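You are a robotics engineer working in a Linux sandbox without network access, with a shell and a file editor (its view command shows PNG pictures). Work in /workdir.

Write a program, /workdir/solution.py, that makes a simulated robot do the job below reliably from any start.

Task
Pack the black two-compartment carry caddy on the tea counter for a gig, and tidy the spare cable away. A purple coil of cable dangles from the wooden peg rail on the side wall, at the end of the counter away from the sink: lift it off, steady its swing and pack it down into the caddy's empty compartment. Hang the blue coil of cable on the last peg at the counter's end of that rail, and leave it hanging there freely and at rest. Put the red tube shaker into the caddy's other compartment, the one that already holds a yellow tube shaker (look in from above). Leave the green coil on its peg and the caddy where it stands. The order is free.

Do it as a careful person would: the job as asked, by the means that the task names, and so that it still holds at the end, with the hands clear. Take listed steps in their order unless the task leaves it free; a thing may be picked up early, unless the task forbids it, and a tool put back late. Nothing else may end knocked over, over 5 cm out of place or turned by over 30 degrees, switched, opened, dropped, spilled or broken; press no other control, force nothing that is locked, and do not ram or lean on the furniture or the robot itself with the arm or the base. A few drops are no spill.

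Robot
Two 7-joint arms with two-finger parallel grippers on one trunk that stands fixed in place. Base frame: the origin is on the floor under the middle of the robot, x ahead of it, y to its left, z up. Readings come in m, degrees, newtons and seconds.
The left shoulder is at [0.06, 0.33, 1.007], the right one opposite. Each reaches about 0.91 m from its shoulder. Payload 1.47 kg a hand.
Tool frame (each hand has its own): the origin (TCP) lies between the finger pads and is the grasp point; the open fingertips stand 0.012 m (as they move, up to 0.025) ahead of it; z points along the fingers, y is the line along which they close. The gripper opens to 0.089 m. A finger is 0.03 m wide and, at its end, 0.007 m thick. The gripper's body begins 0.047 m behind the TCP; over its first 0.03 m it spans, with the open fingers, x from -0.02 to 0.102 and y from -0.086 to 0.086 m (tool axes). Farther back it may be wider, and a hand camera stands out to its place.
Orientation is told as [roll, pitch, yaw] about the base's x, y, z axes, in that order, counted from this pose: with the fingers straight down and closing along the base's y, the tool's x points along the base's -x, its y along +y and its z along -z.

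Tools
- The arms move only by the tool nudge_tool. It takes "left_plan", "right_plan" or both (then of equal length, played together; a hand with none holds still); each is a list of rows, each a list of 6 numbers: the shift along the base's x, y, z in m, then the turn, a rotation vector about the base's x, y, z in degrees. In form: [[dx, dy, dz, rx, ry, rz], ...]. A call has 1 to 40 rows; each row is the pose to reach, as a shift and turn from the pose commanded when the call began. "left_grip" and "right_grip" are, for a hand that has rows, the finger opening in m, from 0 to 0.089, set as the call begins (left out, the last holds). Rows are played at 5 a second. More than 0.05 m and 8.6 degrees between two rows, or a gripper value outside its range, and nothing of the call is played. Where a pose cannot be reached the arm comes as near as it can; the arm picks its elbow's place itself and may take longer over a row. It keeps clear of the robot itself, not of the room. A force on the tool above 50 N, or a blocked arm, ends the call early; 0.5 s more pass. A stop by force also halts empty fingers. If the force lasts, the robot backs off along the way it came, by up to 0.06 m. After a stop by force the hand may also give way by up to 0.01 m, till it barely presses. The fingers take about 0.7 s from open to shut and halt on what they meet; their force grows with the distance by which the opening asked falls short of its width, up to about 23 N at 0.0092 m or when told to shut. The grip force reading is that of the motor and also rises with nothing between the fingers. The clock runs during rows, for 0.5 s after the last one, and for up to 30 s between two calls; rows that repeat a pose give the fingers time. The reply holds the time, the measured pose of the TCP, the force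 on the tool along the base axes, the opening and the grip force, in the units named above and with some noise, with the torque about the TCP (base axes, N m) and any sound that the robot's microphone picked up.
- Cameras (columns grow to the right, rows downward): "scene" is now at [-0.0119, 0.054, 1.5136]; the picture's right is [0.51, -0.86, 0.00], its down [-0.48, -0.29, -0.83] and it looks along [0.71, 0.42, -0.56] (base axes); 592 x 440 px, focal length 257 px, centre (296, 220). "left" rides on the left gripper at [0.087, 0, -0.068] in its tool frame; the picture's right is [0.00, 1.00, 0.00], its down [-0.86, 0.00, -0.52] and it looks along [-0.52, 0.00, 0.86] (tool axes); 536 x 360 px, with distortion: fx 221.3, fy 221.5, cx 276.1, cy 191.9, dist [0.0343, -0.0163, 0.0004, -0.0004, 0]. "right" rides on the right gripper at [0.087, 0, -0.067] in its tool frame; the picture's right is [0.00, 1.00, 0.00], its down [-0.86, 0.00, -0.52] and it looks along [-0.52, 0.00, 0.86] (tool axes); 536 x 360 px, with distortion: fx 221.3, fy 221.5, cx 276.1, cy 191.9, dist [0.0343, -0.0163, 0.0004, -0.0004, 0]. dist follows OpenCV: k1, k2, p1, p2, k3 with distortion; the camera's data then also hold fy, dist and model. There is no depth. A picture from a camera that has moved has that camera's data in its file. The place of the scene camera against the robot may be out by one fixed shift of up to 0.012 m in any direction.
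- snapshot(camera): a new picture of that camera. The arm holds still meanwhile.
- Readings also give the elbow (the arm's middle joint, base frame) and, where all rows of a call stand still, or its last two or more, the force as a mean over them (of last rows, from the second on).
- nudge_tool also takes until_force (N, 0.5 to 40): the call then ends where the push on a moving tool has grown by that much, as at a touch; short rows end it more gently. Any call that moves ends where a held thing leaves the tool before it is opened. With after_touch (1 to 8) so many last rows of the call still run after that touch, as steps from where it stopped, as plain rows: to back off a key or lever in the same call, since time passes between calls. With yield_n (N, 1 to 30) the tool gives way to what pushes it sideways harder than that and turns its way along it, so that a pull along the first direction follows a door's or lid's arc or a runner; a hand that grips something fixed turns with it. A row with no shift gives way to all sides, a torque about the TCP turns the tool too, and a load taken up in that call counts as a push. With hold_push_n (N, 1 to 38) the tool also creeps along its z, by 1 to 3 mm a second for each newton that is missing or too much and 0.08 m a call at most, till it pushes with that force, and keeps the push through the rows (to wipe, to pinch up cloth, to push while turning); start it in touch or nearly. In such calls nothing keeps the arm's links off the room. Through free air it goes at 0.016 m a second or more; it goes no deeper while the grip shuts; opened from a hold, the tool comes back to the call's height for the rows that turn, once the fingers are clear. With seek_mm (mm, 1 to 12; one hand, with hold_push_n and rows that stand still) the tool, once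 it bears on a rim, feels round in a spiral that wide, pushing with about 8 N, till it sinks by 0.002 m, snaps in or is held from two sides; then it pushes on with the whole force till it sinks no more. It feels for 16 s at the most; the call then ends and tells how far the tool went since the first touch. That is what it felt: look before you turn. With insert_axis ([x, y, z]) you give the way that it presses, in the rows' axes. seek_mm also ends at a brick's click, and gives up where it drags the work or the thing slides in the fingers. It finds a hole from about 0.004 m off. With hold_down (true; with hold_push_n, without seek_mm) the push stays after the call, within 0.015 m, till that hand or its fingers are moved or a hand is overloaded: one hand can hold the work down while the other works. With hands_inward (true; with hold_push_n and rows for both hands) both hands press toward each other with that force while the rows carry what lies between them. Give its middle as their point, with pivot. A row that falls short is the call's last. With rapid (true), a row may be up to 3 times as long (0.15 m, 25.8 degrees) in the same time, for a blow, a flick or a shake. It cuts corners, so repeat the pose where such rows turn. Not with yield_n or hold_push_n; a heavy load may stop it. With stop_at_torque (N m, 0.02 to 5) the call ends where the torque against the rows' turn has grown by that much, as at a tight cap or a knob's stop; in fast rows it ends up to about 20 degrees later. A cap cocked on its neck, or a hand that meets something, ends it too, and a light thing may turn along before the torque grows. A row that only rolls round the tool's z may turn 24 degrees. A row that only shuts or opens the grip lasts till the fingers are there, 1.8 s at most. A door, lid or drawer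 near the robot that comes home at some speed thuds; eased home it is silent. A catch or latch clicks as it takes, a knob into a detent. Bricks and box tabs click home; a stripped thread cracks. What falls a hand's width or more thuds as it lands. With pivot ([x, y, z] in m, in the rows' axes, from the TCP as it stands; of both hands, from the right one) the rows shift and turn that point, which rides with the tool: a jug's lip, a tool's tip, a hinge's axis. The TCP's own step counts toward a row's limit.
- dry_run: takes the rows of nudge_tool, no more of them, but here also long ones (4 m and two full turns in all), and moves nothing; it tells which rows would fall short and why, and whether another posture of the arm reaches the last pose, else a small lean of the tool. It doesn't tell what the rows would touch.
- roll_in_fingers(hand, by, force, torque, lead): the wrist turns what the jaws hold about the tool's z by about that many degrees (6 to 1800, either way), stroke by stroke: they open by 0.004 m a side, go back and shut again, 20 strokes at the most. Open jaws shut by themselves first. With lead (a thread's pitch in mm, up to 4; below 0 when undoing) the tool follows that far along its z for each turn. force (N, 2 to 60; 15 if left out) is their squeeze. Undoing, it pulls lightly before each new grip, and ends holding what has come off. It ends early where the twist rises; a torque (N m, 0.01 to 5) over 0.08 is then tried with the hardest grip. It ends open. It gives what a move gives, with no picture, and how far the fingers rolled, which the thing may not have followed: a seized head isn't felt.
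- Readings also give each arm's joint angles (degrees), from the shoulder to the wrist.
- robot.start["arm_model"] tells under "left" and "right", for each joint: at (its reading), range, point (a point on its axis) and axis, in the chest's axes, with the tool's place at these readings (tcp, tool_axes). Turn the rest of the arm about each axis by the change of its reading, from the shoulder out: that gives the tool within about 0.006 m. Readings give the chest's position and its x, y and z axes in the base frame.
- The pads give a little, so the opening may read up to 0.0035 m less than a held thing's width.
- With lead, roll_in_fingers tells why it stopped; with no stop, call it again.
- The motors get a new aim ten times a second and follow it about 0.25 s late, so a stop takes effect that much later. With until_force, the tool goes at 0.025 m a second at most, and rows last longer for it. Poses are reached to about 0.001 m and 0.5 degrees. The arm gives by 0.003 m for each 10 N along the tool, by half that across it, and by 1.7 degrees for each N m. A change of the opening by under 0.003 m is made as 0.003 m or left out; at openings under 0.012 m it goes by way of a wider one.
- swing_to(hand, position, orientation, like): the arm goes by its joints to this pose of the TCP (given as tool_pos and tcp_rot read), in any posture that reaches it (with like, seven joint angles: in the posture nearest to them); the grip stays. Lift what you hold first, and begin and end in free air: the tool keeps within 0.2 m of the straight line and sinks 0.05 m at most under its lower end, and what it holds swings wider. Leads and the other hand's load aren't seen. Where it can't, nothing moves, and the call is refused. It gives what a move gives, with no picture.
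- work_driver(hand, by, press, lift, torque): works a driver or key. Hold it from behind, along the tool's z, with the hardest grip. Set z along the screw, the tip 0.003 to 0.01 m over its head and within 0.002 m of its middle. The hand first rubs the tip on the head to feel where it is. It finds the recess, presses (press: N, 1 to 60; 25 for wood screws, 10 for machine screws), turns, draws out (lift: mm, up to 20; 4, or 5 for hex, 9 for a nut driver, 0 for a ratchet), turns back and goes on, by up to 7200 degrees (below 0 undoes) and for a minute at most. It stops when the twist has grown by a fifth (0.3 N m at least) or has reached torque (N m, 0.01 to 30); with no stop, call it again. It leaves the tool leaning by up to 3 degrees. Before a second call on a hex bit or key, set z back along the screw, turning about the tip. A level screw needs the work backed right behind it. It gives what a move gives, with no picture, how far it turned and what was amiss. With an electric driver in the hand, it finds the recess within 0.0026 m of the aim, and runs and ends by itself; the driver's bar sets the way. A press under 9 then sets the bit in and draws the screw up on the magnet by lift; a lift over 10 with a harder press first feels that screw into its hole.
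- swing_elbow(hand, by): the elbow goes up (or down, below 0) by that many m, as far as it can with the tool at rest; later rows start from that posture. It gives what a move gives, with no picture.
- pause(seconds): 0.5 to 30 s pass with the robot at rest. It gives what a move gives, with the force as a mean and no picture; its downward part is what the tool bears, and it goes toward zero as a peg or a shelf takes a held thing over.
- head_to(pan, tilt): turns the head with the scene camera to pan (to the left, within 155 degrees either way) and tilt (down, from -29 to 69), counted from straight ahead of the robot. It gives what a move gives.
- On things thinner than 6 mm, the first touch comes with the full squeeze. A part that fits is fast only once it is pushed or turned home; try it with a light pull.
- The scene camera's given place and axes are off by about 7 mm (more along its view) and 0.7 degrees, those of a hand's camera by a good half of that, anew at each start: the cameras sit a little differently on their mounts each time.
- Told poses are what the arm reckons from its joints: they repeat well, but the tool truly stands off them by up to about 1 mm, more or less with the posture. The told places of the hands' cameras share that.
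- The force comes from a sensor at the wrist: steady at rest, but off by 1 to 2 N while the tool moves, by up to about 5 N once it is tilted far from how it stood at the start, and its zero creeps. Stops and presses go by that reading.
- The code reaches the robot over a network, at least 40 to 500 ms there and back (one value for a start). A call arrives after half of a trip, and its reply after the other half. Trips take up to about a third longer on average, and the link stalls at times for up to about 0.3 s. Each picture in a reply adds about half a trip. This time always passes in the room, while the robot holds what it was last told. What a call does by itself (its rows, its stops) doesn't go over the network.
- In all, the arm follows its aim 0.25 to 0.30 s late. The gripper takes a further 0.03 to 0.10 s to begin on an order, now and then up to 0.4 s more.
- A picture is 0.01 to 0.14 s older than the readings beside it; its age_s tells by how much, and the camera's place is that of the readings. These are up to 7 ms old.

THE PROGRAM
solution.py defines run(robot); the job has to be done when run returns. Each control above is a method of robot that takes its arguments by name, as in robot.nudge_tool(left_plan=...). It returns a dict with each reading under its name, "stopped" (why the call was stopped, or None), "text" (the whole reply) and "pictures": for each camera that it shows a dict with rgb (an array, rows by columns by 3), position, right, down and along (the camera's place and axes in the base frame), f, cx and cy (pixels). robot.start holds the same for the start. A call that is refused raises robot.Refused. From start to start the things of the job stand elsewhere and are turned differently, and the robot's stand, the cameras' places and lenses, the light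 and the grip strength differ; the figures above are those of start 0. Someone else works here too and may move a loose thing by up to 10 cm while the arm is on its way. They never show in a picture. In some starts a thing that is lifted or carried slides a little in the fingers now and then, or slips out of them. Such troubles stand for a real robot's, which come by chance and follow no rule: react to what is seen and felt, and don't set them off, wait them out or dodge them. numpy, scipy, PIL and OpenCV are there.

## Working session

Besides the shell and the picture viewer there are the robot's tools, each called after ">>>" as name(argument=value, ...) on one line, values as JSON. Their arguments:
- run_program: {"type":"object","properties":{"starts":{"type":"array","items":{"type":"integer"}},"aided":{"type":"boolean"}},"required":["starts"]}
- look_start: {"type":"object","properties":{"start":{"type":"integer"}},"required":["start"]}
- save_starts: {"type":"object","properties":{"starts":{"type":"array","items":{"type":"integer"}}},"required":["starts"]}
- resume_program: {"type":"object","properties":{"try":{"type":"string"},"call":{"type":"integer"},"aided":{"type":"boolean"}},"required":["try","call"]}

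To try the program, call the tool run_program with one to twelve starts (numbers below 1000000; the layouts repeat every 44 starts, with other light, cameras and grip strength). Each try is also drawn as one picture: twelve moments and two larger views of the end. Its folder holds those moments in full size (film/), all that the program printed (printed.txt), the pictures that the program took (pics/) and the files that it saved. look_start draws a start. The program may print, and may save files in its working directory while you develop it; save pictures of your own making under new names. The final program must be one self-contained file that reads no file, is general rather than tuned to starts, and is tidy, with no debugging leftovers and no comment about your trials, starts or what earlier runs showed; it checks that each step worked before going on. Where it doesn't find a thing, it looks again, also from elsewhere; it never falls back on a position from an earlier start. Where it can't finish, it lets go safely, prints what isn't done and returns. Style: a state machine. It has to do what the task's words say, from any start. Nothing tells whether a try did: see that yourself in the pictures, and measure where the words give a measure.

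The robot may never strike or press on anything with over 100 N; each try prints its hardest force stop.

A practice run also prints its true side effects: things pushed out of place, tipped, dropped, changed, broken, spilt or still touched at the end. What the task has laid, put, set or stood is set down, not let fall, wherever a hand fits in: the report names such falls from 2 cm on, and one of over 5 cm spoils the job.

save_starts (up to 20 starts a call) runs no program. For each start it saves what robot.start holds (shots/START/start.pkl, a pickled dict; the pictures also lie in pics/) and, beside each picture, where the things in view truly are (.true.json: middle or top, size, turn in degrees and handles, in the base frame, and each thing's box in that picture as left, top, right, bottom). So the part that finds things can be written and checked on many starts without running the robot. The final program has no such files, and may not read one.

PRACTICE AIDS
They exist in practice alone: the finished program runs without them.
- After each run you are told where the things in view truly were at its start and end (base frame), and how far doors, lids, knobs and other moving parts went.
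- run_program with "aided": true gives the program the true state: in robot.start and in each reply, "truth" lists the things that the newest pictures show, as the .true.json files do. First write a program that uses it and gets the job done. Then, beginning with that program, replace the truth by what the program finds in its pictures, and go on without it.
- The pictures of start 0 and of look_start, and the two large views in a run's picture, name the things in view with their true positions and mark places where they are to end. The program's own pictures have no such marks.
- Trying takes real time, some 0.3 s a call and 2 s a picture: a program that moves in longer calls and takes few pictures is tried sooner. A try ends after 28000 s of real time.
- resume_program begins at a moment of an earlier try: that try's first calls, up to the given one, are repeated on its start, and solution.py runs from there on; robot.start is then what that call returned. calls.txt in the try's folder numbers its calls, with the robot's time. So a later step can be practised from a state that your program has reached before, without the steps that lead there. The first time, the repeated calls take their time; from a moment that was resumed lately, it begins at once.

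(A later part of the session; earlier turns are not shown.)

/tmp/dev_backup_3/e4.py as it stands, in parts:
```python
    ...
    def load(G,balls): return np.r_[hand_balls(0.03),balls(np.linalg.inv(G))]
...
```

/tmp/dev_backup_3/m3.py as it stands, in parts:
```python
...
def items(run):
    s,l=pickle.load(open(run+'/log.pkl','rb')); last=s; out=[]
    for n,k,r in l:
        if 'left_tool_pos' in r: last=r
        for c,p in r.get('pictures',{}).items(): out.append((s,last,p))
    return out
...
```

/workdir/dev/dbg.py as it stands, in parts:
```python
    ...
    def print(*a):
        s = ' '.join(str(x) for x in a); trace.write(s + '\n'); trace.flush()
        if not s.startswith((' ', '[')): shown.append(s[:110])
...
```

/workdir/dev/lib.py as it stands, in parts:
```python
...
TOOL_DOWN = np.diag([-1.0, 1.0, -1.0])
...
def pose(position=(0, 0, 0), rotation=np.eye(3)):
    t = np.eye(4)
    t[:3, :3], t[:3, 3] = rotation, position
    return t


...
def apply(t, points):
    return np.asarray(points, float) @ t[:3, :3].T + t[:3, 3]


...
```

View /tmp/m1.png

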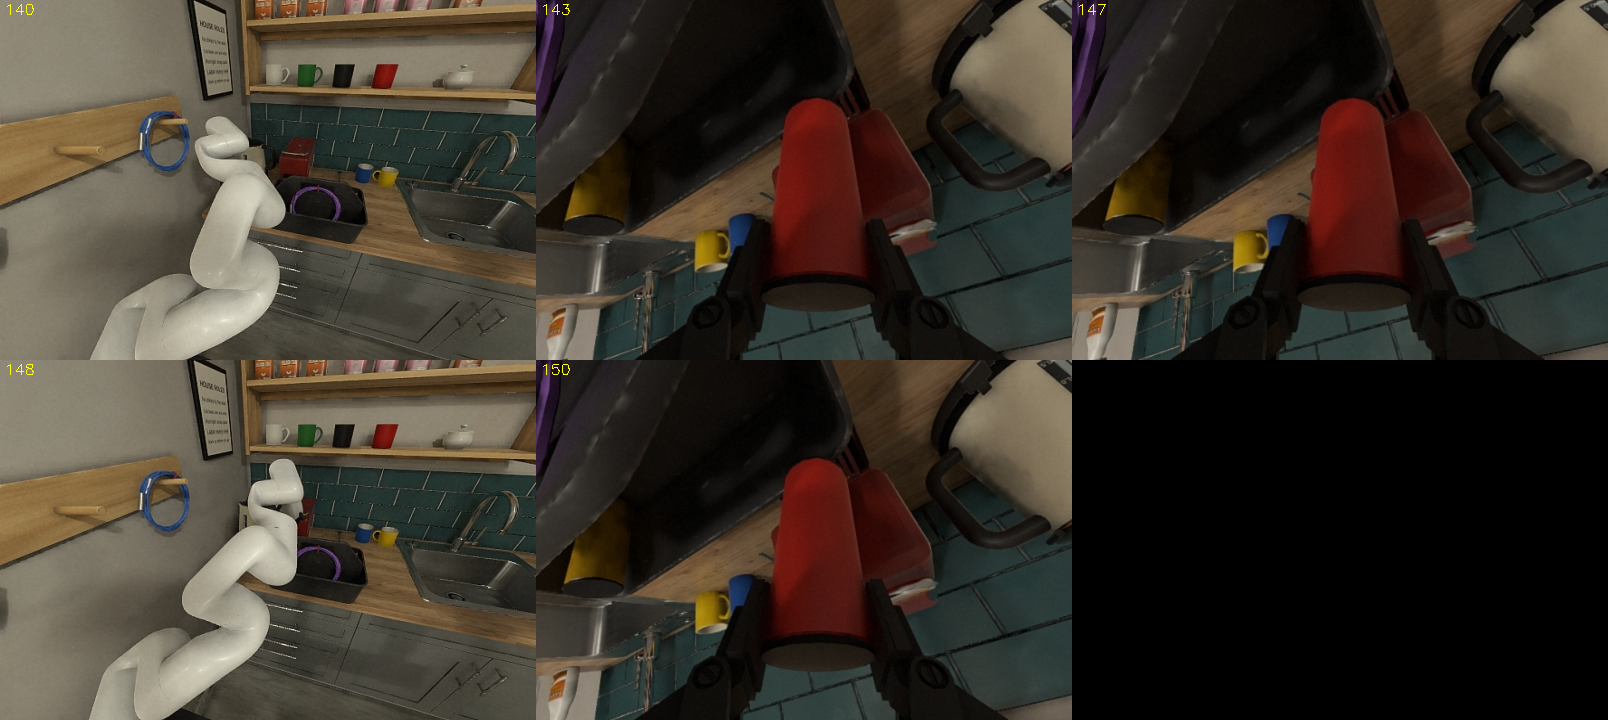

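View /tmp/m2.png

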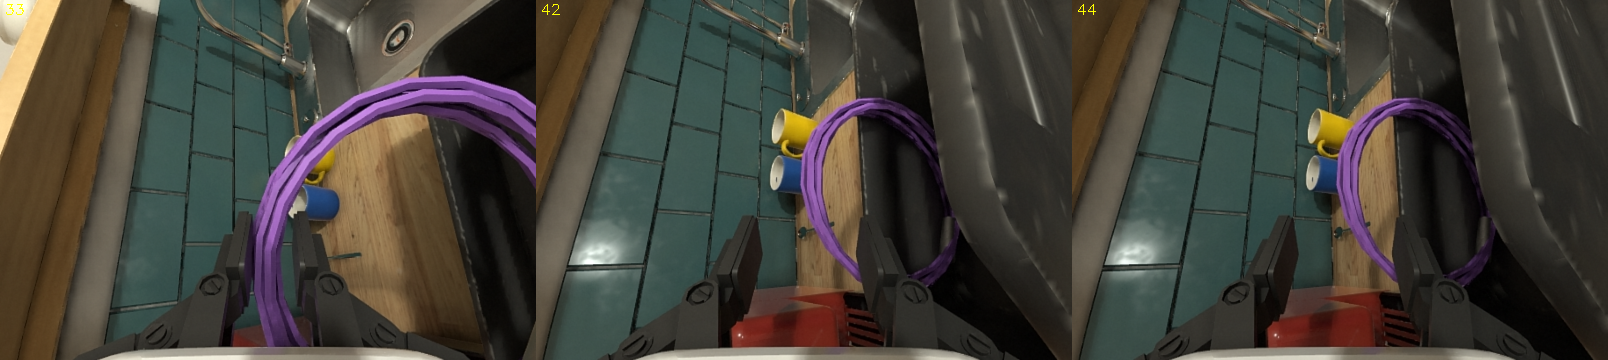

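View /tmp/m.png

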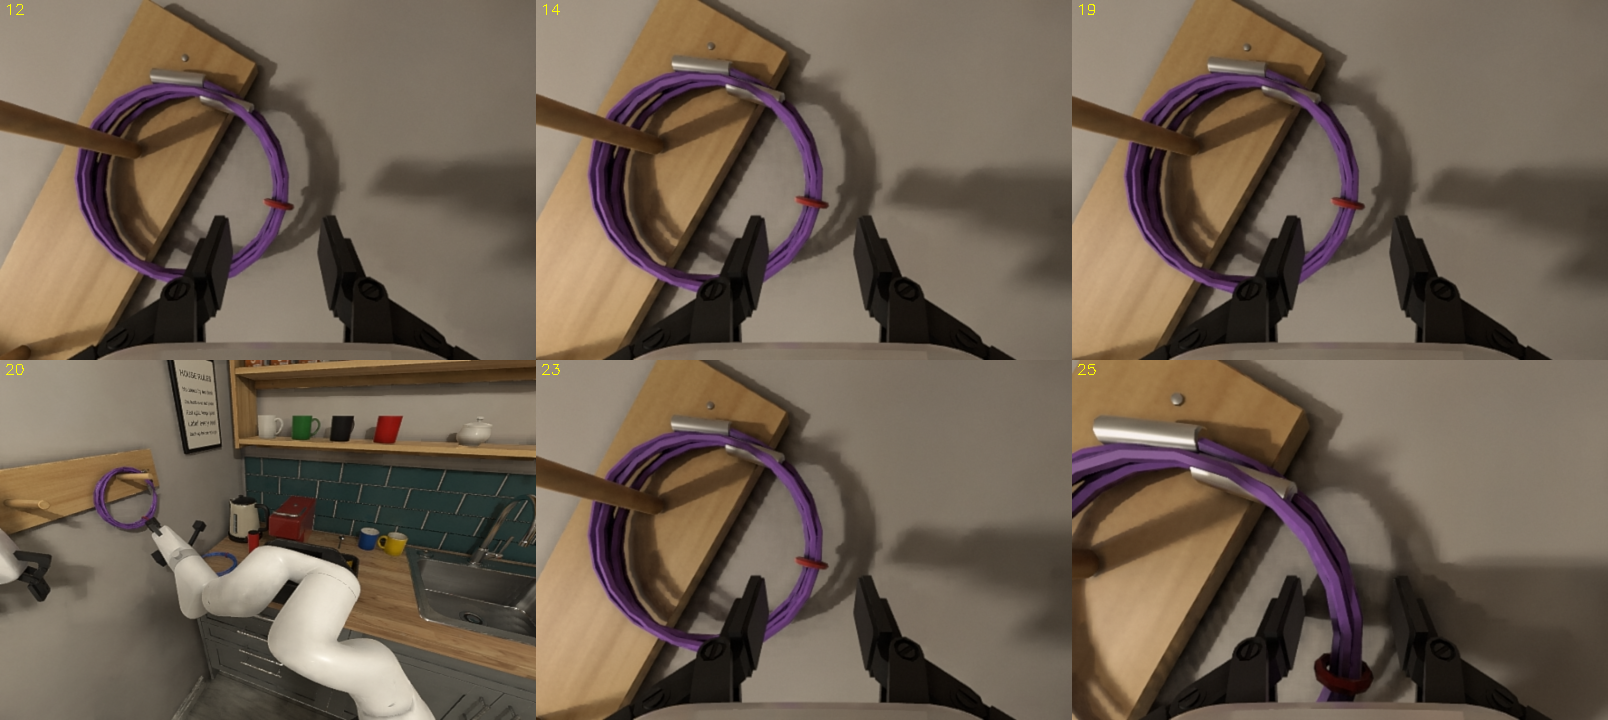

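```bash
cd /workdir/dev; cat dl.py | head -80; python - <<'E'
from dl import *
f='../runs/019_start38'
st,log,states=pickle.load(open(f+'/log.pkl','rb'))
S=[x for x in states if x[1]<=143][-1]; C=np.linalg.inv(S[5]['caddy']); h=S[3]
print('caddy',S[5]['caddy'][:3,3],np.degrees(np.arctan2(S[5]['caddy'][1,0],S[5]['caddy'][0,0])))
for i in (142,143,144,145,149,151):
    r=log[i-1][2]
    for t in r.get('truth',[]):
        if t['name'] in('tube shaker','carry caddy'): print(i,{k:v for k,v in t.items() if k not in('box','size')}, apply(C,t['middle']))
G=np.linalg.inv(S[4]); print('grasp',S[4])
for w in S[6][0]: T=C@w@G; print('way',(C@w)[:3,3],'shaker',T[:3,3],T[:3,2])
r=log[143][2]; T=C@pose(r[h+'_tool_pos'],Rotation.from_euler('xyz',r[h+'_tcp_rot'],degrees=True).as_matrix()@TOOL_DOWN)@G; print(T[:3,3],T[:3,2]); print(r['text'][:600])
E
```

```text
from lib import *
import lib,pickle,json,sys,time
from viz import room as true_room_
from mont import montage
ALL=[x for x in range(44) if x!=41]
def true_room(s):
    R,o=true_room_(s); return pose(o,R)
def robot_balls(st,r):
    chest=pose(st['chest position'],np.array(st['chest axes']).T); B=[]
    for h in('left','right'):
        a=Arm(h,st['arm_model'][h],chest); L=a.links(r[h+'_joint angles']); hb=hand_balls(r[h+'_opening'])
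        T=pose(r[h+'_tool_pos'],Rotation.from_euler('xyz',r[h+'_tcp_rot'],degrees=True).as_matrix()@TOOL_DOWN)
        B+=[np.c_[arm_centres(a,L)[0],ARM_BALLS[:,4]+0.012],np.c_[carried(T[None],hb)[0],hb[:,3]+0.004]]
    return np.concatenate(B)
def start_views(s,cams=('scene','left','right')):
    st=pickle.load(open(f'/workdir/shots/{s}/start.pkl','rb')); B=robot_balls(st,st)
    V=[View(c,st['pictures'][c],white_balance(st['pictures'][c]['rgb']),B) for c in cams]
    for v,c in zip(V,cams): v.rgb=st['pictures'][c]['rgb']
    return V
def err(T,E):
    d=np.linalg.inv(T)@E; return np.r_[d[:3,3]*1000,np.degrees(np.arctan2(d[1,0],d[0,0]))]
def mismatch(v,room):
    W,H=v.size; u,w=np.meshgrid(np.arange(W,dtype=float),np.arange(H,dtype=float)); rays=v.rays(u,w).reshape(-1,3)
    a,b=room_surfaces(v.position,rays.T,stand_in(room)[None]); lab=(a+2*b).reshape(H,W)
    im=cv2.undistort(v.rgb,v.lens,np.array([0.0343,-0.0163,0,0,0])*(v.trust==1))[...,::-1].copy(); im=(255*(im/255)**0.7).astype(np.uint8)
    wood,teal=v.maps['wood']*v.free,v.maps['teal']*v.free
    im[((lab==1)&(wood<-0.3))|((lab==2)&(teal<-0.3))]=(255,0,255); im[((lab!=1)&(wood>0.3))|((lab!=2)&(teal>0.3))]=(0,255,0)
    im[v.free<0.5]//=3
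    return im
def run_views(folder):
    st,log=pickle.load(open(folder+'/log.pkl','rb'))[:2]; last=st; out=[]
    for n,k,r in log:
        if 'left_tool_pos' in r: last=r
        if n=='snapshot':
            c=k['camera']; v=View(c,r['pictures'][c],white_balance(st['pictures'][c]['rgb']),robot_balls(st,last)); v.rgb=r['pictures'][c]['rgb']; v.truth=r.get('truth'); v.cam=c; v.read=last; out.append(v)
    return out
def truths(folder,s):
    st,log=pickle.load(open(folder+'/log.pkl','rb'))[:2]; R=true_room(s); D={}
    L=list(st.get('truth',[]))
    for n,k,r in log: L+=r.get('truth',[])
    return truth_poses(L,R)
def truth_poses(L,R):
    D={}
    for t in L:
        c=t.get('centre'); n=t['name']
        if n=='carry caddy': D.setdefault('caddy',pose(np.array(c)*[1,1,0]+0.91*Z,turn(Z,t['yaw']-90)))
        if n=='coffee machine pod lever': D.setdefault('machine',pose(np.array(c)*[1,1,0]+0.91*Z+0.093*R[:3,0],R[:3,:3]))
        if n=='kettle base': D['kettle']=pose(np.array(c)*[1,1,0]+0.91*Z,R[:3,:3])
        if n=='kettle lid': D.setdefault('kettle',pose(np.array(c)*[1,1,0]+0.91*Z,R[:3,:3]))
        if n=='kettle switch_': D.setdefault('kettle',pose(np.array(c)*[1,1,0]+0.91*Z+R[:3,:3]@[0.098,0.052,0],R[:3,:3]))
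        if n=='tube shaker': D.setdefault('red' if c[2]==0.97 else 'yellow',pose(c))
        if n=='coiled cable' and t['tilt']<10: D.setdefault('blue',pose(c))
    D['purple']=R@pose([0,0.041,1.297],frame(Y,Z))
    return D
class Replay:
    class Refused(Exception): pass
def job_at(folder,call,state=None):
    """A Job as it stood at the last state entry with that call number."""
    st,log,states=pickle.load(open(folder+'/log.pkl','rb'))
    s=[s for s in states if s[1]==call and state in (None,s[0])][-1]
    r=Replay(); r.start=st; J=Job(r)
    for n,k,rep in log[:call]:
        if 'left_tool_pos' in rep: J.body.readings=rep
    J.scene=Scene(s[5]['room']); J.scene.__dict__.update(s[5]); J.name,J.hand,J.grasp=s[2:5]
    if len(s)>7: (J.way_in,J.way_out),J.aside=s[6:8]
    return J,log
def view_at(folder,call):
    st,log=pickle.load(open(folder+'/log.pkl','rb'))[:2]; last=st
    for n,k,r in log[:call]:
        if 'left_tool_pos' in r: last=r
    c=k['camera']; v=View(c,r['pictures'][c],white_balance(st['pictures'][c]['rgb']),robot_balls(st,last)); v.rgb=r['pictures'][c]['rgb']; v.truth=r.get('truth'); v.cam=c; v.read=last
    return v
def sheet(folder,calls,out='/tmp/m.png',cols=3,scale=0.75):
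    st,log=pickle.load(open(folder+'/log.pkl','rb'))[:2]; ims=[]
    for c in calls:
        n,k,r=log[c-1]; im=cv2.resize(np.ascontiguousarray(r['pictures'][k['camera']]['rgb'][...,::-1]),(int(536*scale),int(360*scale)),interpolation=cv2.INTER_AREA)
        cv2.putText(im,str(c),(4,14),0,0.5,(0,255,255)); ims.append(im)
    ims+=[0*ims[0]]*(-len(ims)%cols); cv2.imwrite(out,np.vstack([np.hstack(ims[i:i+cols]) for i in range(0,len(ims),cols)]))
np.set_printoptions(precision=3,suppress=True,linewidth=170)
def true_job(s,folder=None,caddy=None):
caddy [0.69  0.053 0.91 ] -0.3327056021476957Traceback (most recent call last):
  File "<stdin>", line 9, in <module>
KeyError: 'middle'
```

```bash
cd /workdir/dev; cat p4_see.py
```

```text
# ------------------------------------------------------------------ seeing

GRAZING = 0.2               # a surface seen at a smaller cosine mirrors its surroundings


def within(value, limits):
    return (value > limits[0]) & (value < limits[1])


def ramp(value, none, full):
    return np.clip((value - none) / (full - none), 0, 1)


def smoothed(rgb):
    return cv2.GaussianBlur(np.asarray(rgb, np.float32), (0, 0), 0.6) + 3


def white_balance(rgb):
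    """The gains for red, green and blue that make the greyish parts of a picture grey."""
    sample = smoothed(rgb)[::3, ::3].reshape(-1, 3)
    sample = np.log(sample[(sample.min(axis=1) > 25) & (sample.max(axis=1) < 245)])
    tints, cast = sample - sample.mean(axis=1, keepdims=True), np.zeros(3, np.float32)
    for radius in (0.28, 0.18, 0.12):
        grey = tints[np.linalg.norm(tints - cast, axis=1) < radius]
        if len(grey) > 300:
            cast = np.median(grey, axis=0)
    return np.exp(-cast)


def evidence(rgb, gains):
    """For each surface, how much each pixel speaks for it (up to 1) or against it (down to -1)."""
    hue, saturation, value = cv2.split(cv2.cvtColor(smoothed(rgb) * gains, cv2.COLOR_RGB2HSV))

    def tint(middle, width, least):
        return (ramp(np.abs(wrap(hue - middle)), width + 4, width - 2) * ramp(saturation, least - 0.05, least + 0.05)
                * ramp(saturation * value, 3, 8))

    def strands(mask):
        return cv2.morphologyEx(mask, cv2.MORPH_CLOSE, cv2.getStructuringElement(cv2.MORPH_ELLIPSE, (5, 5)))

    yellow = tint(47, 7, 0.55)
    wood, teal, red = tint(31, 12, 0.21) * (1 - yellow), tint(187, 15, 0.17), tint(2, 11, 0.48)
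    purple, blue = strands(tint(272, 20, 0.22)), strands(tint(223, 17, 0.22))
    plain = np.clip(1 - wood - teal - red - yellow - purple - blue, 0, 1)
    light = value / np.clip(np.percentile(value, 90), 110, 190)
    bright, behind = plain * ramp(light, 0.45, 0.65), wood + teal + red
    maps = {"wood": wood - 0.35 * bright - teal, "teal": teal - 0.35 * bright - wood, "plain": plain - behind,
            "bright": bright - behind, "dark": plain * (2 * ramp(light, 0.42, 0.26) - 1)}
    for name, mask in (("machine", red), ("purple", purple), ("blue", blue)):
        maps[name] = 2 * mask - 1 + 0.75 * (plain - bright)
    maps["held"] = 2 * tint(2, 14, 0.35) - 1
    maps["yellow"] = 1.25 * tint(46, 11, 0.42) - 0.25 - 0.75 * bright
    return maps


class View:
    """One picture: where it was taken from, and what its pixels show where the robot doesn't hide them."""

    def __init__(self, camera, picture, gains, robot_balls):
        self.camera, self.trust = camera, 0.3 if camera == "scene" else 1.0
        self.position = np.array(picture["position"], float)
        self.axes = np.array([picture["right"], picture["down"], picture["along"]], float)
        self.lens = np.array([[picture["f"], 0, picture["cx"]], [0, picture.get("fy", picture["f"]), picture["cy"]], [0, 0, 1]])
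        rgb = np.asarray(picture["rgb"], np.uint8)
        self.size = rgb.shape[1::-1]
        source = cv2.initUndistortRectifyMap(self.lens, np.array(picture.get("dist", [0.0] * 5), float), None,
                                             self.lens, self.size, cv2.CV_32FC1)
        inside = cv2.remap(np.ones(rgb.shape[:2], np.float32), *source, cv2.INTER_LINEAR)
        if camera != "scene":
            inside[-len(inside) // 14:] = 0         # the gripper's own body
        self.free = inside * (1 - self.covered(robot_balls))
        self.maps = evidence(cv2.remap(rgb, *source, cv2.INTER_LINEAR, borderMode=cv2.BORDER_REPLICATE), gains)
        self.sight, self.cache = None, {}

    def rays(self, u, v):
        return unit(np.stack([u, v, np.ones_like(u)], axis=-1) @ np.linalg.inv(self.lens).T @ self.axes)

    def coarse_rays(self, every):
        return self.rays(*np.meshgrid(*[(np.arange(n // every) + 0.5) * n / (n // every) - 0.5 for n in self.size]))

    def distances(self, rays, boxes):
        """How far each ray goes before it meets one of the boxes."""
        nearest = np.full(rays.shape[:2], 9, np.float32)
        for place, half, _ in boxes:
            eye, enter, leave = apply(np.linalg.inv(place), self.position), 0, 9
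            for k in range(3):
                along = np.float32(rays @ place[:3, k]) + np.float32(1e-7)
                a, b = np.float32(-half[k] - eye[k]) / along, np.float32(half[k] - eye[k]) / along
                enter, leave = np.maximum(enter, np.minimum(a, b)), np.minimum(leave, np.maximum(a, b))
            nearest = np.where(enter < leave, np.minimum(nearest, enter), nearest)
        return cv2.resize(nearest, self.size, interpolation=cv2.INTER_NEAREST)

    def set_scene(self, room, machine, caddy):
        """Works out what the room, the coffee machine and the caddy (boxes) put behind things and in front of them.

        The caddy, the kettle and a shaker's cap show by what they hide; red before the coffee machine tells nothing.
        """
        rays, maps = self.coarse_rays(2), self.maps
        on_wood, on_tiles = room_surfaces(self.position, rays.reshape(-1, 3).T, stand_in(room)[None])
        known = cv2.resize(cv2.erode(np.float32(on_wood | on_tiles).reshape(rays.shape[:2]), np.ones((3, 3))), self.size)
        maps["caddy"] = known * maps["plain"] + (1 - known) * np.minimum(maps["plain"], 0.4 * maps["dark"])
        maps["kettle"] = known * maps["bright"]
        to_caddy, to_machine = self.distances(rays, caddy), self.distances(rays, machine)
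        maps["cap"] = np.minimum(np.minimum(maps["plain"], maps["dark"] + 0.5), 0.5 * known * cv2.erode(np.float32(to_caddy > 5), np.ones((9, 9))))
        swollen = [(place, half + 0.012, rounding) for place, half, rounding in machine]
        telling = np.float32(self.distances(rays, swollen) >= to_caddy)
        maps["red"], maps["held"] = np.minimum(maps["machine"], telling), np.minimum(maps["held"], telling)
        self.sight, self.cache = np.minimum(to_caddy, to_machine), {}

    def covered(self, balls):
        """The pixels that lie on some of the balls."""
        rays = self.coarse_rays(4)
        towards = balls[:, :3] - self.position
        distance = np.linalg.norm(towards, axis=1)
        apart = distance > balls[:, 3] + 0.015
        cosines = np.sqrt(1 - (balls[apart, 3] / distance[apart]) ** 2)
        hit = (rays.astype(np.float32) @ unit(towards[apart]).T.astype(np.float32) > cosines).any(axis=2)
        return cv2.resize(hit.astype(np.float32), self.size)

    def blurred(self, surface, pixels):
        """The evidence for a surface (None: whether anything can be seen), blurred by about so many pixels."""
        level = int(np.clip(np.round(2 * np.log2(max(pixels, 0.5))), -1, 9))
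        if (surface, level) not in self.cache:
            image = self.free * (1 if surface is None else self.maps[surface])
            self.cache[surface, level] = cv2.GaussianBlur(image.astype(np.float32), (0, 0), 2 ** (level / 2),
                                                          borderType=cv2.BORDER_CONSTANT)
        return self.cache[surface, level]

    def weigh(self, shape, poses, blur=0.0, seen=False):
        """For each pose, the evidence summed over the solid angle of the shape; or the solid angle that is in sight."""
        relative = poses[:, :3, 3] - self.position
        matrix = (self.axes @ poses[:, :3, :3]).astype(np.float32)
        offset = (relative @ self.axes.T).astype(np.float32)[:, :, None]
        eye = -np.einsum("ni,nij->nj", relative, poses[:, :3, :3]).astype(np.float32)
        distance = max(np.median(np.linalg.norm(relative, axis=1)), 0.1)
        pixels = self.lens[0, 0] * max(blur, 0.45 * shape.spacing) / distance
        total = np.zeros(len(poses))
        for surface, points, areas in shape.parts:
            u, v, far = self.project(matrix @ points + offset)
            facing = (eye @ areas - np.sum(points * areas, axis=0)) / far
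            counts = facing > GRAZING * np.linalg.norm(areas, axis=0)
            if shape.loose:
                counts &= far < cv2.remap(self.sight, u, v, cv2.INTER_NEAREST) + 0.015
            image = self.blurred(None if seen else surface, pixels)
            total += np.sum(counts * facing / (far * far) * cv2.remap(image, u, v, cv2.INTER_LINEAR), axis=1)
        return total

    def project(self, points):
        """Columns, rows and distances of sets of points in the camera's axes; what is behind it falls outside."""
        (fx, _, cx), (_, fy, cy), _ = self.lens.astype(np.float32)
        x, y, z = points.transpose(1, 0, 2)
        depth = np.maximum(z, 0.02)
        return np.where(z > 0.02, fx * x / depth + cx, np.float32(-9)), fy * y / depth + cy, np.sqrt(x * x + y * y + depth * depth)

    def whole(self, shape, place):
        """What weigh would give for the shape's solid angle if nothing of it were hidden."""
        eye, angle = apply(np.linalg.inv(place), self.position)[:, None], 1e-9
        for _, points, areas in shape.parts:
            angle += np.sum(np.maximum(np.sum((eye - points) * areas, axis=0), 0) / np.linalg.norm(eye - points, axis=0) ** 3)
        return angle


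def climb(score, start, spread, rounds=14, width=48):
    """The parameters near start that score best, by an evolution strategy; and their score."""
    random = np.random.default_rng(1)
    mean, scatter = np.array(start, float), np.diag(np.square(spread))
    weights = np.log(width / 4 + 0.5) - np.log(np.arange(1, width // 4 + 1))
    weights /= weights.sum()
    for _ in range(rounds):
        steps = random.multivariate_normal(np.zeros(len(mean)), scatter, width, method="eigh") * (np.array(spread) > 0)
        best = steps[np.argsort(-score(mean + steps))[:len(weights)]]
        mean, scatter = mean + weights @ best, 0.35 * scatter + 0.65 * best.T @ (weights[:, None] * best)
    return mean, score(mean[None])[0]


def peaks(trials, values, count, apart):
    """Which are the best trials that differ from each other by more than apart in some parameter."""
    chosen = []
    for i in np.argsort(-values)[:400]:
        if len(chosen) < count and all((np.abs(trials[i] - trials[k]) > apart).any() for k in chosen):
            chosen.append(i)
    return chosen


def grid(*ranges):
    return np.stack(np.meshgrid(*[np.arange(*r) for r in ranges], indexing="ij"), axis=-1).reshape(-1, len(ranges))


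def room_surfaces(origin, rays, stands):
    """Which rays end on wood and which on tiles if the robot stands in the room at x, y, turned by some degrees."""
    (px, py, oz), (rx, ry, dz), stands = (np.asarray(a, np.float32) for a in (origin, rays, stands))
    c, s = np.cos(np.radians(stands[:, 2:])), np.sin(np.radians(stands[:, 2:]))
    ox, oy = stands[:, :1] + c * px - s * py, stands[:, 1:2] + s * px + c * py
    dx, dy = c * rx - s * ry, s * rx + c * ry
    t = (RAIL_FACE - oy) / np.maximum(dy, 1e-4)
    rail = within(ox + t * dx, RAIL_X) & within(oz + t * dz, RAIL_Z)
    top, under = ((level - oz) / np.minimum(dz, -1e-4) for level in (COUNTER_TOP, COUNTER_TOP - COUNTER_THICK))
    t = np.maximum(top, (COUNTER_FRONT - ox) / np.maximum(dx, 1e-4) * (ox + top * dx < COUNTER_FRONT))
    x, y = ox + t * dx, oy + t * dy
    counter = (t < under) & within(x, (COUNTER_FRONT - 0.001, BACK_WALL)) & within(y, COUNTER_Y)
    sink = within(x, SINK_X) & within(y, SINK_Y)
    t = (BACK_WALL - ox) / np.maximum(dx, 1e-4)
    return rail | (counter & ~sink), within(oy + t * dy, COUNTER_Y) & within(oz + t * dz, (COUNTER_TOP, TILES_TOP))


def room_agreement(samples, stands):
    total = 0
    for origin, rays, wood, teal in samples:
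        on_wood, on_tiles = room_surfaces(origin, rays, stands)
        total = total + on_wood @ wood + on_tiles @ teal
    return total


def stand_in(room):
    inverse = np.linalg.inv(room)
    return np.array([inverse[0, 3], inverse[1, 3], np.degrees(np.arctan2(inverse[1, 0], inverse[0, 0]))])


def room_samples(views, count, borders):
    """Rays of pixels with their evidence for wood and tiles: from all over the pictures, or from near colour borders."""
    random, samples = np.random.default_rng(2), []
    for view in views:
        wood, teal = view.blurred("wood", 0.7), view.blurred("teal", 0.7)
        chance = view.free.astype(float) + 1e-9
        if borders:
            edges = np.abs(wood - view.blurred("wood", 8)) + np.abs(teal - view.blurred("teal", 8))
            chance *= 0.03 + (cv2.GaussianBlur(edges, (0, 0), 3) > 0.15)
        v, u = np.unravel_index(random.choice(chance.size, count, p=chance.ravel() / chance.sum()), chance.shape)
        weight = (view.trust if borders else 1) * chance.mean() / np.maximum(chance[v, u], 0.03) / count
        samples.append((view.position, view.rays(u, v).T, np.float32(weight * wood[v, u]), np.float32(weight * teal[v, u])))
    return samples


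def find_room(views, near=None):
    """The room's pose, and which share of the wood and tiles in the pictures it accounts for."""
    samples = room_samples(views, 900, False)
    if near is None:
        stands = grid((-1.0, 0.01, 0.125), (-1.45, -0.19, 0.125), (-180, 180, 15))
        values = np.concatenate([room_agreement(samples, part) for part in np.array_split(stands, 8)])
        stand = max((climb(lambda p: room_agreement(samples, p), start, [0.06, 0.06, 6], 10)
                     for start in stands[peaks(stands, values, 5, [0.2, 0.2, 20])]), key=lambda found: found[1])[0]
    else:
        stand = stand_in(near)
    fine = room_samples(views, 5000, True)
    stand = climb(lambda p: room_agreement(fine, p), stand, [0.015, 0.015, 1.2])[0]
    coloured = sum(np.maximum(wood, 0).sum() + np.maximum(teal, 0).sum() for _, _, wood, teal in samples)
    share = room_agreement(samples, stand[None])[0] / max(coloured, 0.05)
    return np.linalg.inv(pose([stand[0], stand[1], 0], turn(Z, stand[2]))), share


def outline(half_x, half_y, corner, height, count, shift=0.0):
    """Evenly spaced points round a level rectangle with rounded corners, the first one repeated at the end."""
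    angles = np.radians(np.concatenate([np.linspace(k, k + 90, 9) for k in (0, 90, 180, 270)] + [[360]]))
    signs = np.repeat([[1, 1], [-1, 1], [-1, -1], [1, -1], [1, 1]], [9, 9, 9, 9, 1], axis=0)
    dense = signs * [half_x - corner, half_y - corner] + corner * np.column_stack([np.cos(angles), np.sin(angles)])
    run = np.concatenate([[0], np.cumsum(np.linalg.norm(np.diff(dense, axis=0), axis=1) + 1e-9)])
    x, y = (np.interp(np.linspace(0, run[-1], count + 1), run, dense[:, k]) for k in (0, 1))
    return np.column_stack([x + shift, y, np.full(count + 1, height)])


class Shape:
    """The surface of a thing as small patches. Each part is a surface's name and its outlines from the bottom up."""

    def __init__(self, spacing, *parts, loose=False):
        self.spacing, self.loose, self.parts = spacing, loose, []
        for surface, levels in parts:
            count = max(12, int(max(4 * (level[0] + level[1]) - 1.7 * level[2] for level in levels) / spacing))
            lines = [outline(*level[:4], count, *level[4:]) for level in levels]
            mesh = np.concatenate([np.linspace(a, b, int(np.ceil(np.linalg.norm(b - a, axis=1).mean() / spacing)), False)
                                   for a, b in zip(lines, lines[1:])] + [lines[-1][None]])
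            points = (mesh[1:, 1:] + mesh[1:, :-1] + mesh[:-1, 1:] + mesh[:-1, :-1]) / 4
            areas = np.cross(mesh[1:, 1:] - mesh[:-1, :-1], mesh[1:, :-1] - mesh[:-1, 1:]) / 2
            self.parts.append((surface, np.float32(points.reshape(-1, 3).T), np.float32(areas.reshape(-1, 3).T)))


def round_levels(*profile):
    return [(radius, radius, radius, height) for radius, height in profile]


def coil_shape(colour):
    angles = np.radians(np.arange(0, 361, 45))
    profile = zip(COIL_RADIUS + COIL_HALF_WIDTH * np.cos(angles), COIL_HALF_THICK * np.sin(angles))
    return Shape(0.012, (colour, round_levels(*profile)), loose=True)


def shaker_shape(colour, caps):
    r, neck = SHAKER_RADIUS, SHAKER_HALF - SHAKER_CAP
    ends = [("cap", round_levels((0, -SHAKER_HALF), (r, -SHAKER_HALF), (r, -neck))),
            ("cap", round_levels((r, neck), (r, SHAKER_HALF), (0, SHAKER_HALF)))]
    return Shape(0.008, (colour, round_levels((r, -neck), (r, neck))), *ends * caps, loose=True)


def caddy_shape(spacing):
    tub = [(*CADDY_FOOT, 0.02, 0), (*CADDY_RIM, CADDY_CORNER, CADDY_HEIGHT), (0, CADDY_RIM[1] - CADDY_RIM[0], 0, CADDY_HEIGHT)]
    return Shape(spacing, ("caddy", tub))


def machine_shape():
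    body, head = MACHINE_BLOCKS
    return Shape(0.02, ("machine", [(*(high - low)[:2] / 2, 0.015, height, (low + high)[0] / 2)
                                    for low, high in (body, head) for height in (low[2], high[2])]
                        + [(0.1, 0, 0, head[1][2])]))


def kettle_shape():
    return Shape(0.015, ("kettle", round_levels(*KETTLE_PROFILE)))


def support(views, shape, poses, blur=0.0):
    return sum(view.trust * view.weigh(shape, poses, blur) for view in views)


class Sighting:
    """A shape at a pose: its score in some views, how well it fits them (-1 to 1), and which share of it shows."""

    def __init__(self, views, shape, place):
        self.pose, self.score = place, support(views, shape, place[None])[0]
        seen = [view.weigh(shape, place[None], seen=True)[0] for view in views]
        self.fit = self.score / max(sum(view.trust * part for view, part in zip(views, seen)), 1e-6)
        self.shown = max(part / view.whole(shape, place) for part, view in zip(seen, views))


def refine(views, shape, guess, spread, about=None):
    """The best sighting near a guess; spread tells how far it may be off along and about its own axes, or those given."""
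    spread, about = np.array(spread, float), guess if about is None else about
    rest = np.linalg.inv(about) @ guess
    reach = spread[:3].max()
    tether = 0.002 * max(view.trust * view.weigh(shape, guess[None], seen=True)[0] for view in views) + 1e-6
    change = np.zeros(6)
    for blur, scale in ((0.6 * reach, 1), (0, 0.3)) if reach > 0.008 else ((0, 1),):
        change = climb(lambda p: support(views, shape, varied(about, p) @ rest, blur) - tether * np.sum((p / (spread + 1e-6)) ** 4, axis=1),
                       change, scale * spread, 4 + 2 * np.count_nonzero(spread))[0]
    return Sighting(views, shape, varied(about, change[None])[0] @ rest)


def search(views, shape, guesses, spread, count=2):
    """The best sighting of a shape near any of many guesses."""
    reach = max(spread[:3])
    values = np.concatenate([support(views, shape, part, 0.6 * reach) for part in np.array_split(guesses, len(guesses) // 400 + 1)])
    marks = np.column_stack([guesses[:, :3, 3], 0.1 * np.abs(guesses[:, :3, 0]), 0.1 * np.abs(guesses[:, :3, 2])])
    return max((refine(views, shape, guesses[i], spread) for i in peaks(marks, values, count, 3 * reach)),
               key=lambda sighting: sighting.score)


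def trace_coil(view, colour, guess):
    """The pose of a held coil whose middle line runs best along its strands; None if it doesn't run along them."""
    strands = cv2.morphologyEx(np.uint8(view.maps[colour] > 0.2), cv2.MORPH_CLOSE, np.ones((7, 7))) | (view.free < 0.5)
    inside = np.minimum(cv2.distanceTransform(strands, cv2.DIST_L2, 5), 400)
    outside = np.minimum(cv2.distanceTransform(1 - strands, cv2.DIST_L2, 5), 400)
    depth = np.float32(inside - outside) / view.lens[0, 0]
    ring = (turn(Z, np.arange(0, 360, 4)) @ (COIL_MIDDLE * X) - COIL_MIDDLE * X).T
    pinch, spread = guess @ pose(COIL_MIDDLE * X), np.array([0.002, 0.002, 0.006, 8, 6, 0])

    def score(changes):
        poses = varied(pinch, changes)
        u, v, far = view.project(np.float32(view.axes @ (poses[:, :3, :3] @ ring + poses[:, :3, 3:] - view.position[:, None])))
        seen = cv2.remap(view.free, u, v, cv2.INTER_LINEAR)
        deep = np.clip(far * cv2.remap(np.float32(depth), u, v, cv2.INTER_LINEAR), -0.03, 0.006)
        return np.sum(deep * seen, axis=1) / (seen.sum(axis=1) + 3) - 5e-5 * np.sum((changes / (spread + 1e-9)) ** 2, axis=1)

    change, value = climb(score, np.zeros(6), spread, 20)
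    return varied(pinch, change[None])[0] @ pose(-COIL_MIDDLE * X) if value > 0.001 else None


def trace_shaker(view, guess, tool):
    """The pose of a held shaker whose red mantle covers the red in the picture best; None if it covers little.

    Between the pads it can only slide along them and turn about the line on which they close.
    """
    rim = turn(Z, np.arange(0, 360, 15)) @ (SHAKER_RADIUS * X)
    rims = np.concatenate([rim + (SHAKER_HALF - SHAKER_CAP) * Z, rim - (SHAKER_HALF - SHAKER_CAP) * Z]).T
    held, spread = np.linalg.inv(tool) @ guess, np.array([0.008, 0, 0.008, 0, 5, 0])
    red = cv2.resize(np.float32(view.free * view.maps["held"]), None, fx=0.5, fy=0.5, interpolation=cv2.INTER_AREA)

    def mantles(changes):
        poses = varied(tool, changes) @ held
        u, v, _ = view.project(np.float32(view.axes @ (poses[:, :3, :3] @ rims + poses[:, :3, 3:] - view.position[:, None])))
        for place, points in zip(poses, np.int32(8 * np.stack([u, v], axis=2) - 4)):
            mask, height = np.zeros(red.shape, np.uint8), (view.position - place[:3, 3]) @ place[:3, 2]
            cv2.fillConvexPoly(mask, cv2.convexHull(points), 1, shift=4)
            if abs(height) > SHAKER_HALF - SHAKER_CAP:
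                cv2.fillConvexPoly(mask, points[:len(rim)] if height > 0 else points[len(rim):], 0, shift=4)
            yield mask

    area = next(mantles(np.zeros((1, 6)))).sum() + 1.0

    def score(changes):
        covered = np.array([np.vdot(mask, red) for mask in mantles(changes)])
        return covered / area - 0.004 * np.sum((changes / (spread + 1e-9)) ** 2, axis=1)

    change, value = climb(score, np.zeros(6), spread, 12)
    return varied(tool, change[None])[0] @ held if value > 0.1 else None
```

```bash
cd /workdir/dev; sed -n '80,100p' dl.py; python - <<'E'
from dl import *
f='../runs/019_start38'
st,log,states=pickle.load(open(f+'/log.pkl','rb'))
S=[x for x in states if x[1]<=143][-1]; C=np.linalg.inv(S[5]['caddy']); h=S[3]
for i in (142,143,144,145,149,151):
    r=log[i-1][2]
    for t in r.get('truth',[]):
        if t['name'] in('tube shaker','carry caddy'): print(i,t['name'],t['centre'],t['yaw'],t['tilt'], apply(C,t['centre']))
G=np.linalg.inv(S[4]); print('grasp',S[4])
for w in S[6][0]: T=C@w@G; print('way',(C@w)[:3,3],'shaker',T[:3,3],T[:3,2])
r=log[143][2]; T=C@pose(r[h+'_tool_pos'],Rotation.from_euler('xyz',r[h+'_tcp_rot'],degrees=True).as_matrix()@TOOL_DOWN)@G; print(T[:3,3],T[:3,2]); print(r['text'][:600])
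E
```

```text
def true_job(s,folder=None,caddy=None):
    """A Job on layout s with the true scene (from a run's truth if there is one)."""
    import glob
    fs=[folder] if folder else [f for f in sorted(glob.glob('../runs/0[1-9]*')) if int(f.split('start')[1])%44==s and glob.glob(f+'/log.pkl')]
    st=pickle.load(open(f'/workdir/shots/{s}/start.pkl','rb')); r=Replay(); r.start=st; J=Job(r); R=true_room(s); D={}
    for f in fs:
        for k,v in truths(f,s).items(): D.setdefault(k,v)
    if not D:
        L=[t for p in glob.glob(f'/workdir/shots/{s}/pics/*.true.json') for t in (lambda x:x if isinstance(x,list) else x['things'])(json.load(open(p)))]
        D=truth_poses(L,R)
    if 'caddy' not in D: return None
    if 'yellow' not in D: D['yellow']=D['caddy']@pose([0,0,0]); D['yellow'][:3,3]+=R[:3,:3]@[0.084,-0.134,0.064]
    if apply(np.linalg.inv(D['caddy']),D['yellow'][:3,3])[0]<0: D['caddy']=D['caddy']@pose(rotation=turn(Z,180))
    D.setdefault('machine',pose(D['caddy'][:3,3]+R[:3,:3]@[0.296,0.12,0],R[:3,:3])); D.setdefault('kettle',pose(D['machine'][:3,3]+R[:3,:3]@[0.02,0.258,0],R[:3,:3]))
    sc=J.scene=Scene(R); sc.caddy,sc.machine,sc.kettle,sc.yellow=(D[k] for k in('caddy','machine','kettle','yellow')); sc.things={k:D[k] for k in GOALS}
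    sc.things['blue']=sc.things['blue']@pose(rotation=turn(X,180)); J.hand=None
    return J
142 tube shaker [0.774, 0.177, 1.118] -167.0 18 [0.083 0.124 0.208]
142 carry caddy [0.683, 0.054, 1.015] 90.0 0 [-0.007  0.001  0.105]
142 tube shaker [0.768, -0.08, 0.974] 0.0 0 [ 0.078 -0.133  0.064]
143 tube shaker [0.774, 0.177, 1.118] -167.0 18 [0.083 0.124 0.208]
143 carry caddy [0.683, 0.054, 1.015] 90.0 0 [-0.007  0.001  0.105]
143 tube shaker [0.768, -0.08, 0.974] 0.0 0 [ 0.078 -0.133  0.064]
144 tube shaker [0.774, 0.178, 1.083] -167.0 12 [0.083 0.125 0.173]
144 carry caddy [0.684, 0.054, 1.015] 90.0 0 [-0.006  0.001  0.105]
144 tube shaker [0.768, -0.08, 0.974] 0.0 0 [ 0.078 -0.133  0.064]
145 tube shaker [0.773, 0.176, 1.116] -168.0 18 [0.082 0.123 0.206]
145 carry caddy [0.684, 0.054, 1.015] 90.0 0 [-0.006  0.001  0.105]
145 tube shaker [0.768, -0.08, 0.974] 0.0 0 [ 0.078 -0.133  0.064]
149 tube shaker [0.774, 0.177, 1.118] -168.0 19 [0.083 0.124 0.208]
149 carry caddy [0.684, 0.054, 1.015] 90.0 0 [-0.006  0.001  0.105]
149 tube shaker [0.768, -0.08, 0.974] 0.0 0 [ 0.078 -0.133  0.064]
151 tube shaker [0.774, 0.178, 1.083] -167.0 12 [0.083 0.125 0.173]
151 carry caddy [0.684, 0.054, 1.015] 90.0 0 [-0.006  0.001  0.105]
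151 tube shaker [0.768, -0.08, 0.974] 0.0 0 [ 0.078 -0.133  0.064]
grasp [[-0.94   0.     0.342 -0.   ]
 [ 0.     1.     0.     0.   ]
 [-0.342  0.    -0.94   0.055]
 [ 0.     0.     0.     1.   ]]
way [0.065 0.118 0.258] shaker [0.08  0.126 0.206] [-0.272 -0.147  0.951]
way [0.074 0.123 0.199] shaker [0.08  0.126 0.144] [-0.11  -0.059  0.992]
way [0.08  0.126 0.149] shaker [0.08  0.126 0.094] [ 0. -0.  1.]
way [0.08  0.126 0.119] shaker [0.08  0.126 0.064] [ 0. -0.  1.]
[0.08  0.127 0.173] [-0.182 -0.099  0.978]
t: 445.7
left_tool_pos: [0.7611, 0.1742, 1.1368]
left_tcp_rot: [11.3, -25.9, -34.6]
left_ft_force: [-0.4, 0.2, 0.3]
left_torque: [-0.08, -0.05, 0.03]
left_opening: 0.048
left_grasp_force: 25.0
left_joint angles: [-132.4, -55.2, 91.2, 53.7, 69.9, 82.5, 138.2]
left_elbow: [0.2611, 0.1869, 1.1731]
right_tool_pos: [0.3243, -0.508, 1.1481]
right_tcp_rot: [7.5, 5.6, -25.5]
right_ft_force: [0.3, 0.4, 0.2]
right_torque: [-0.06, 0.07, 0.01]
right_opening: 0.0888
right_grasp_force: 0.0
right_joint angles: [51.5, -53.1, -46.9, 105.7, -28.8, 112.4, -147.9]
right_elbow: [-0.0421, -0.52, 1.2119]
left joints
```

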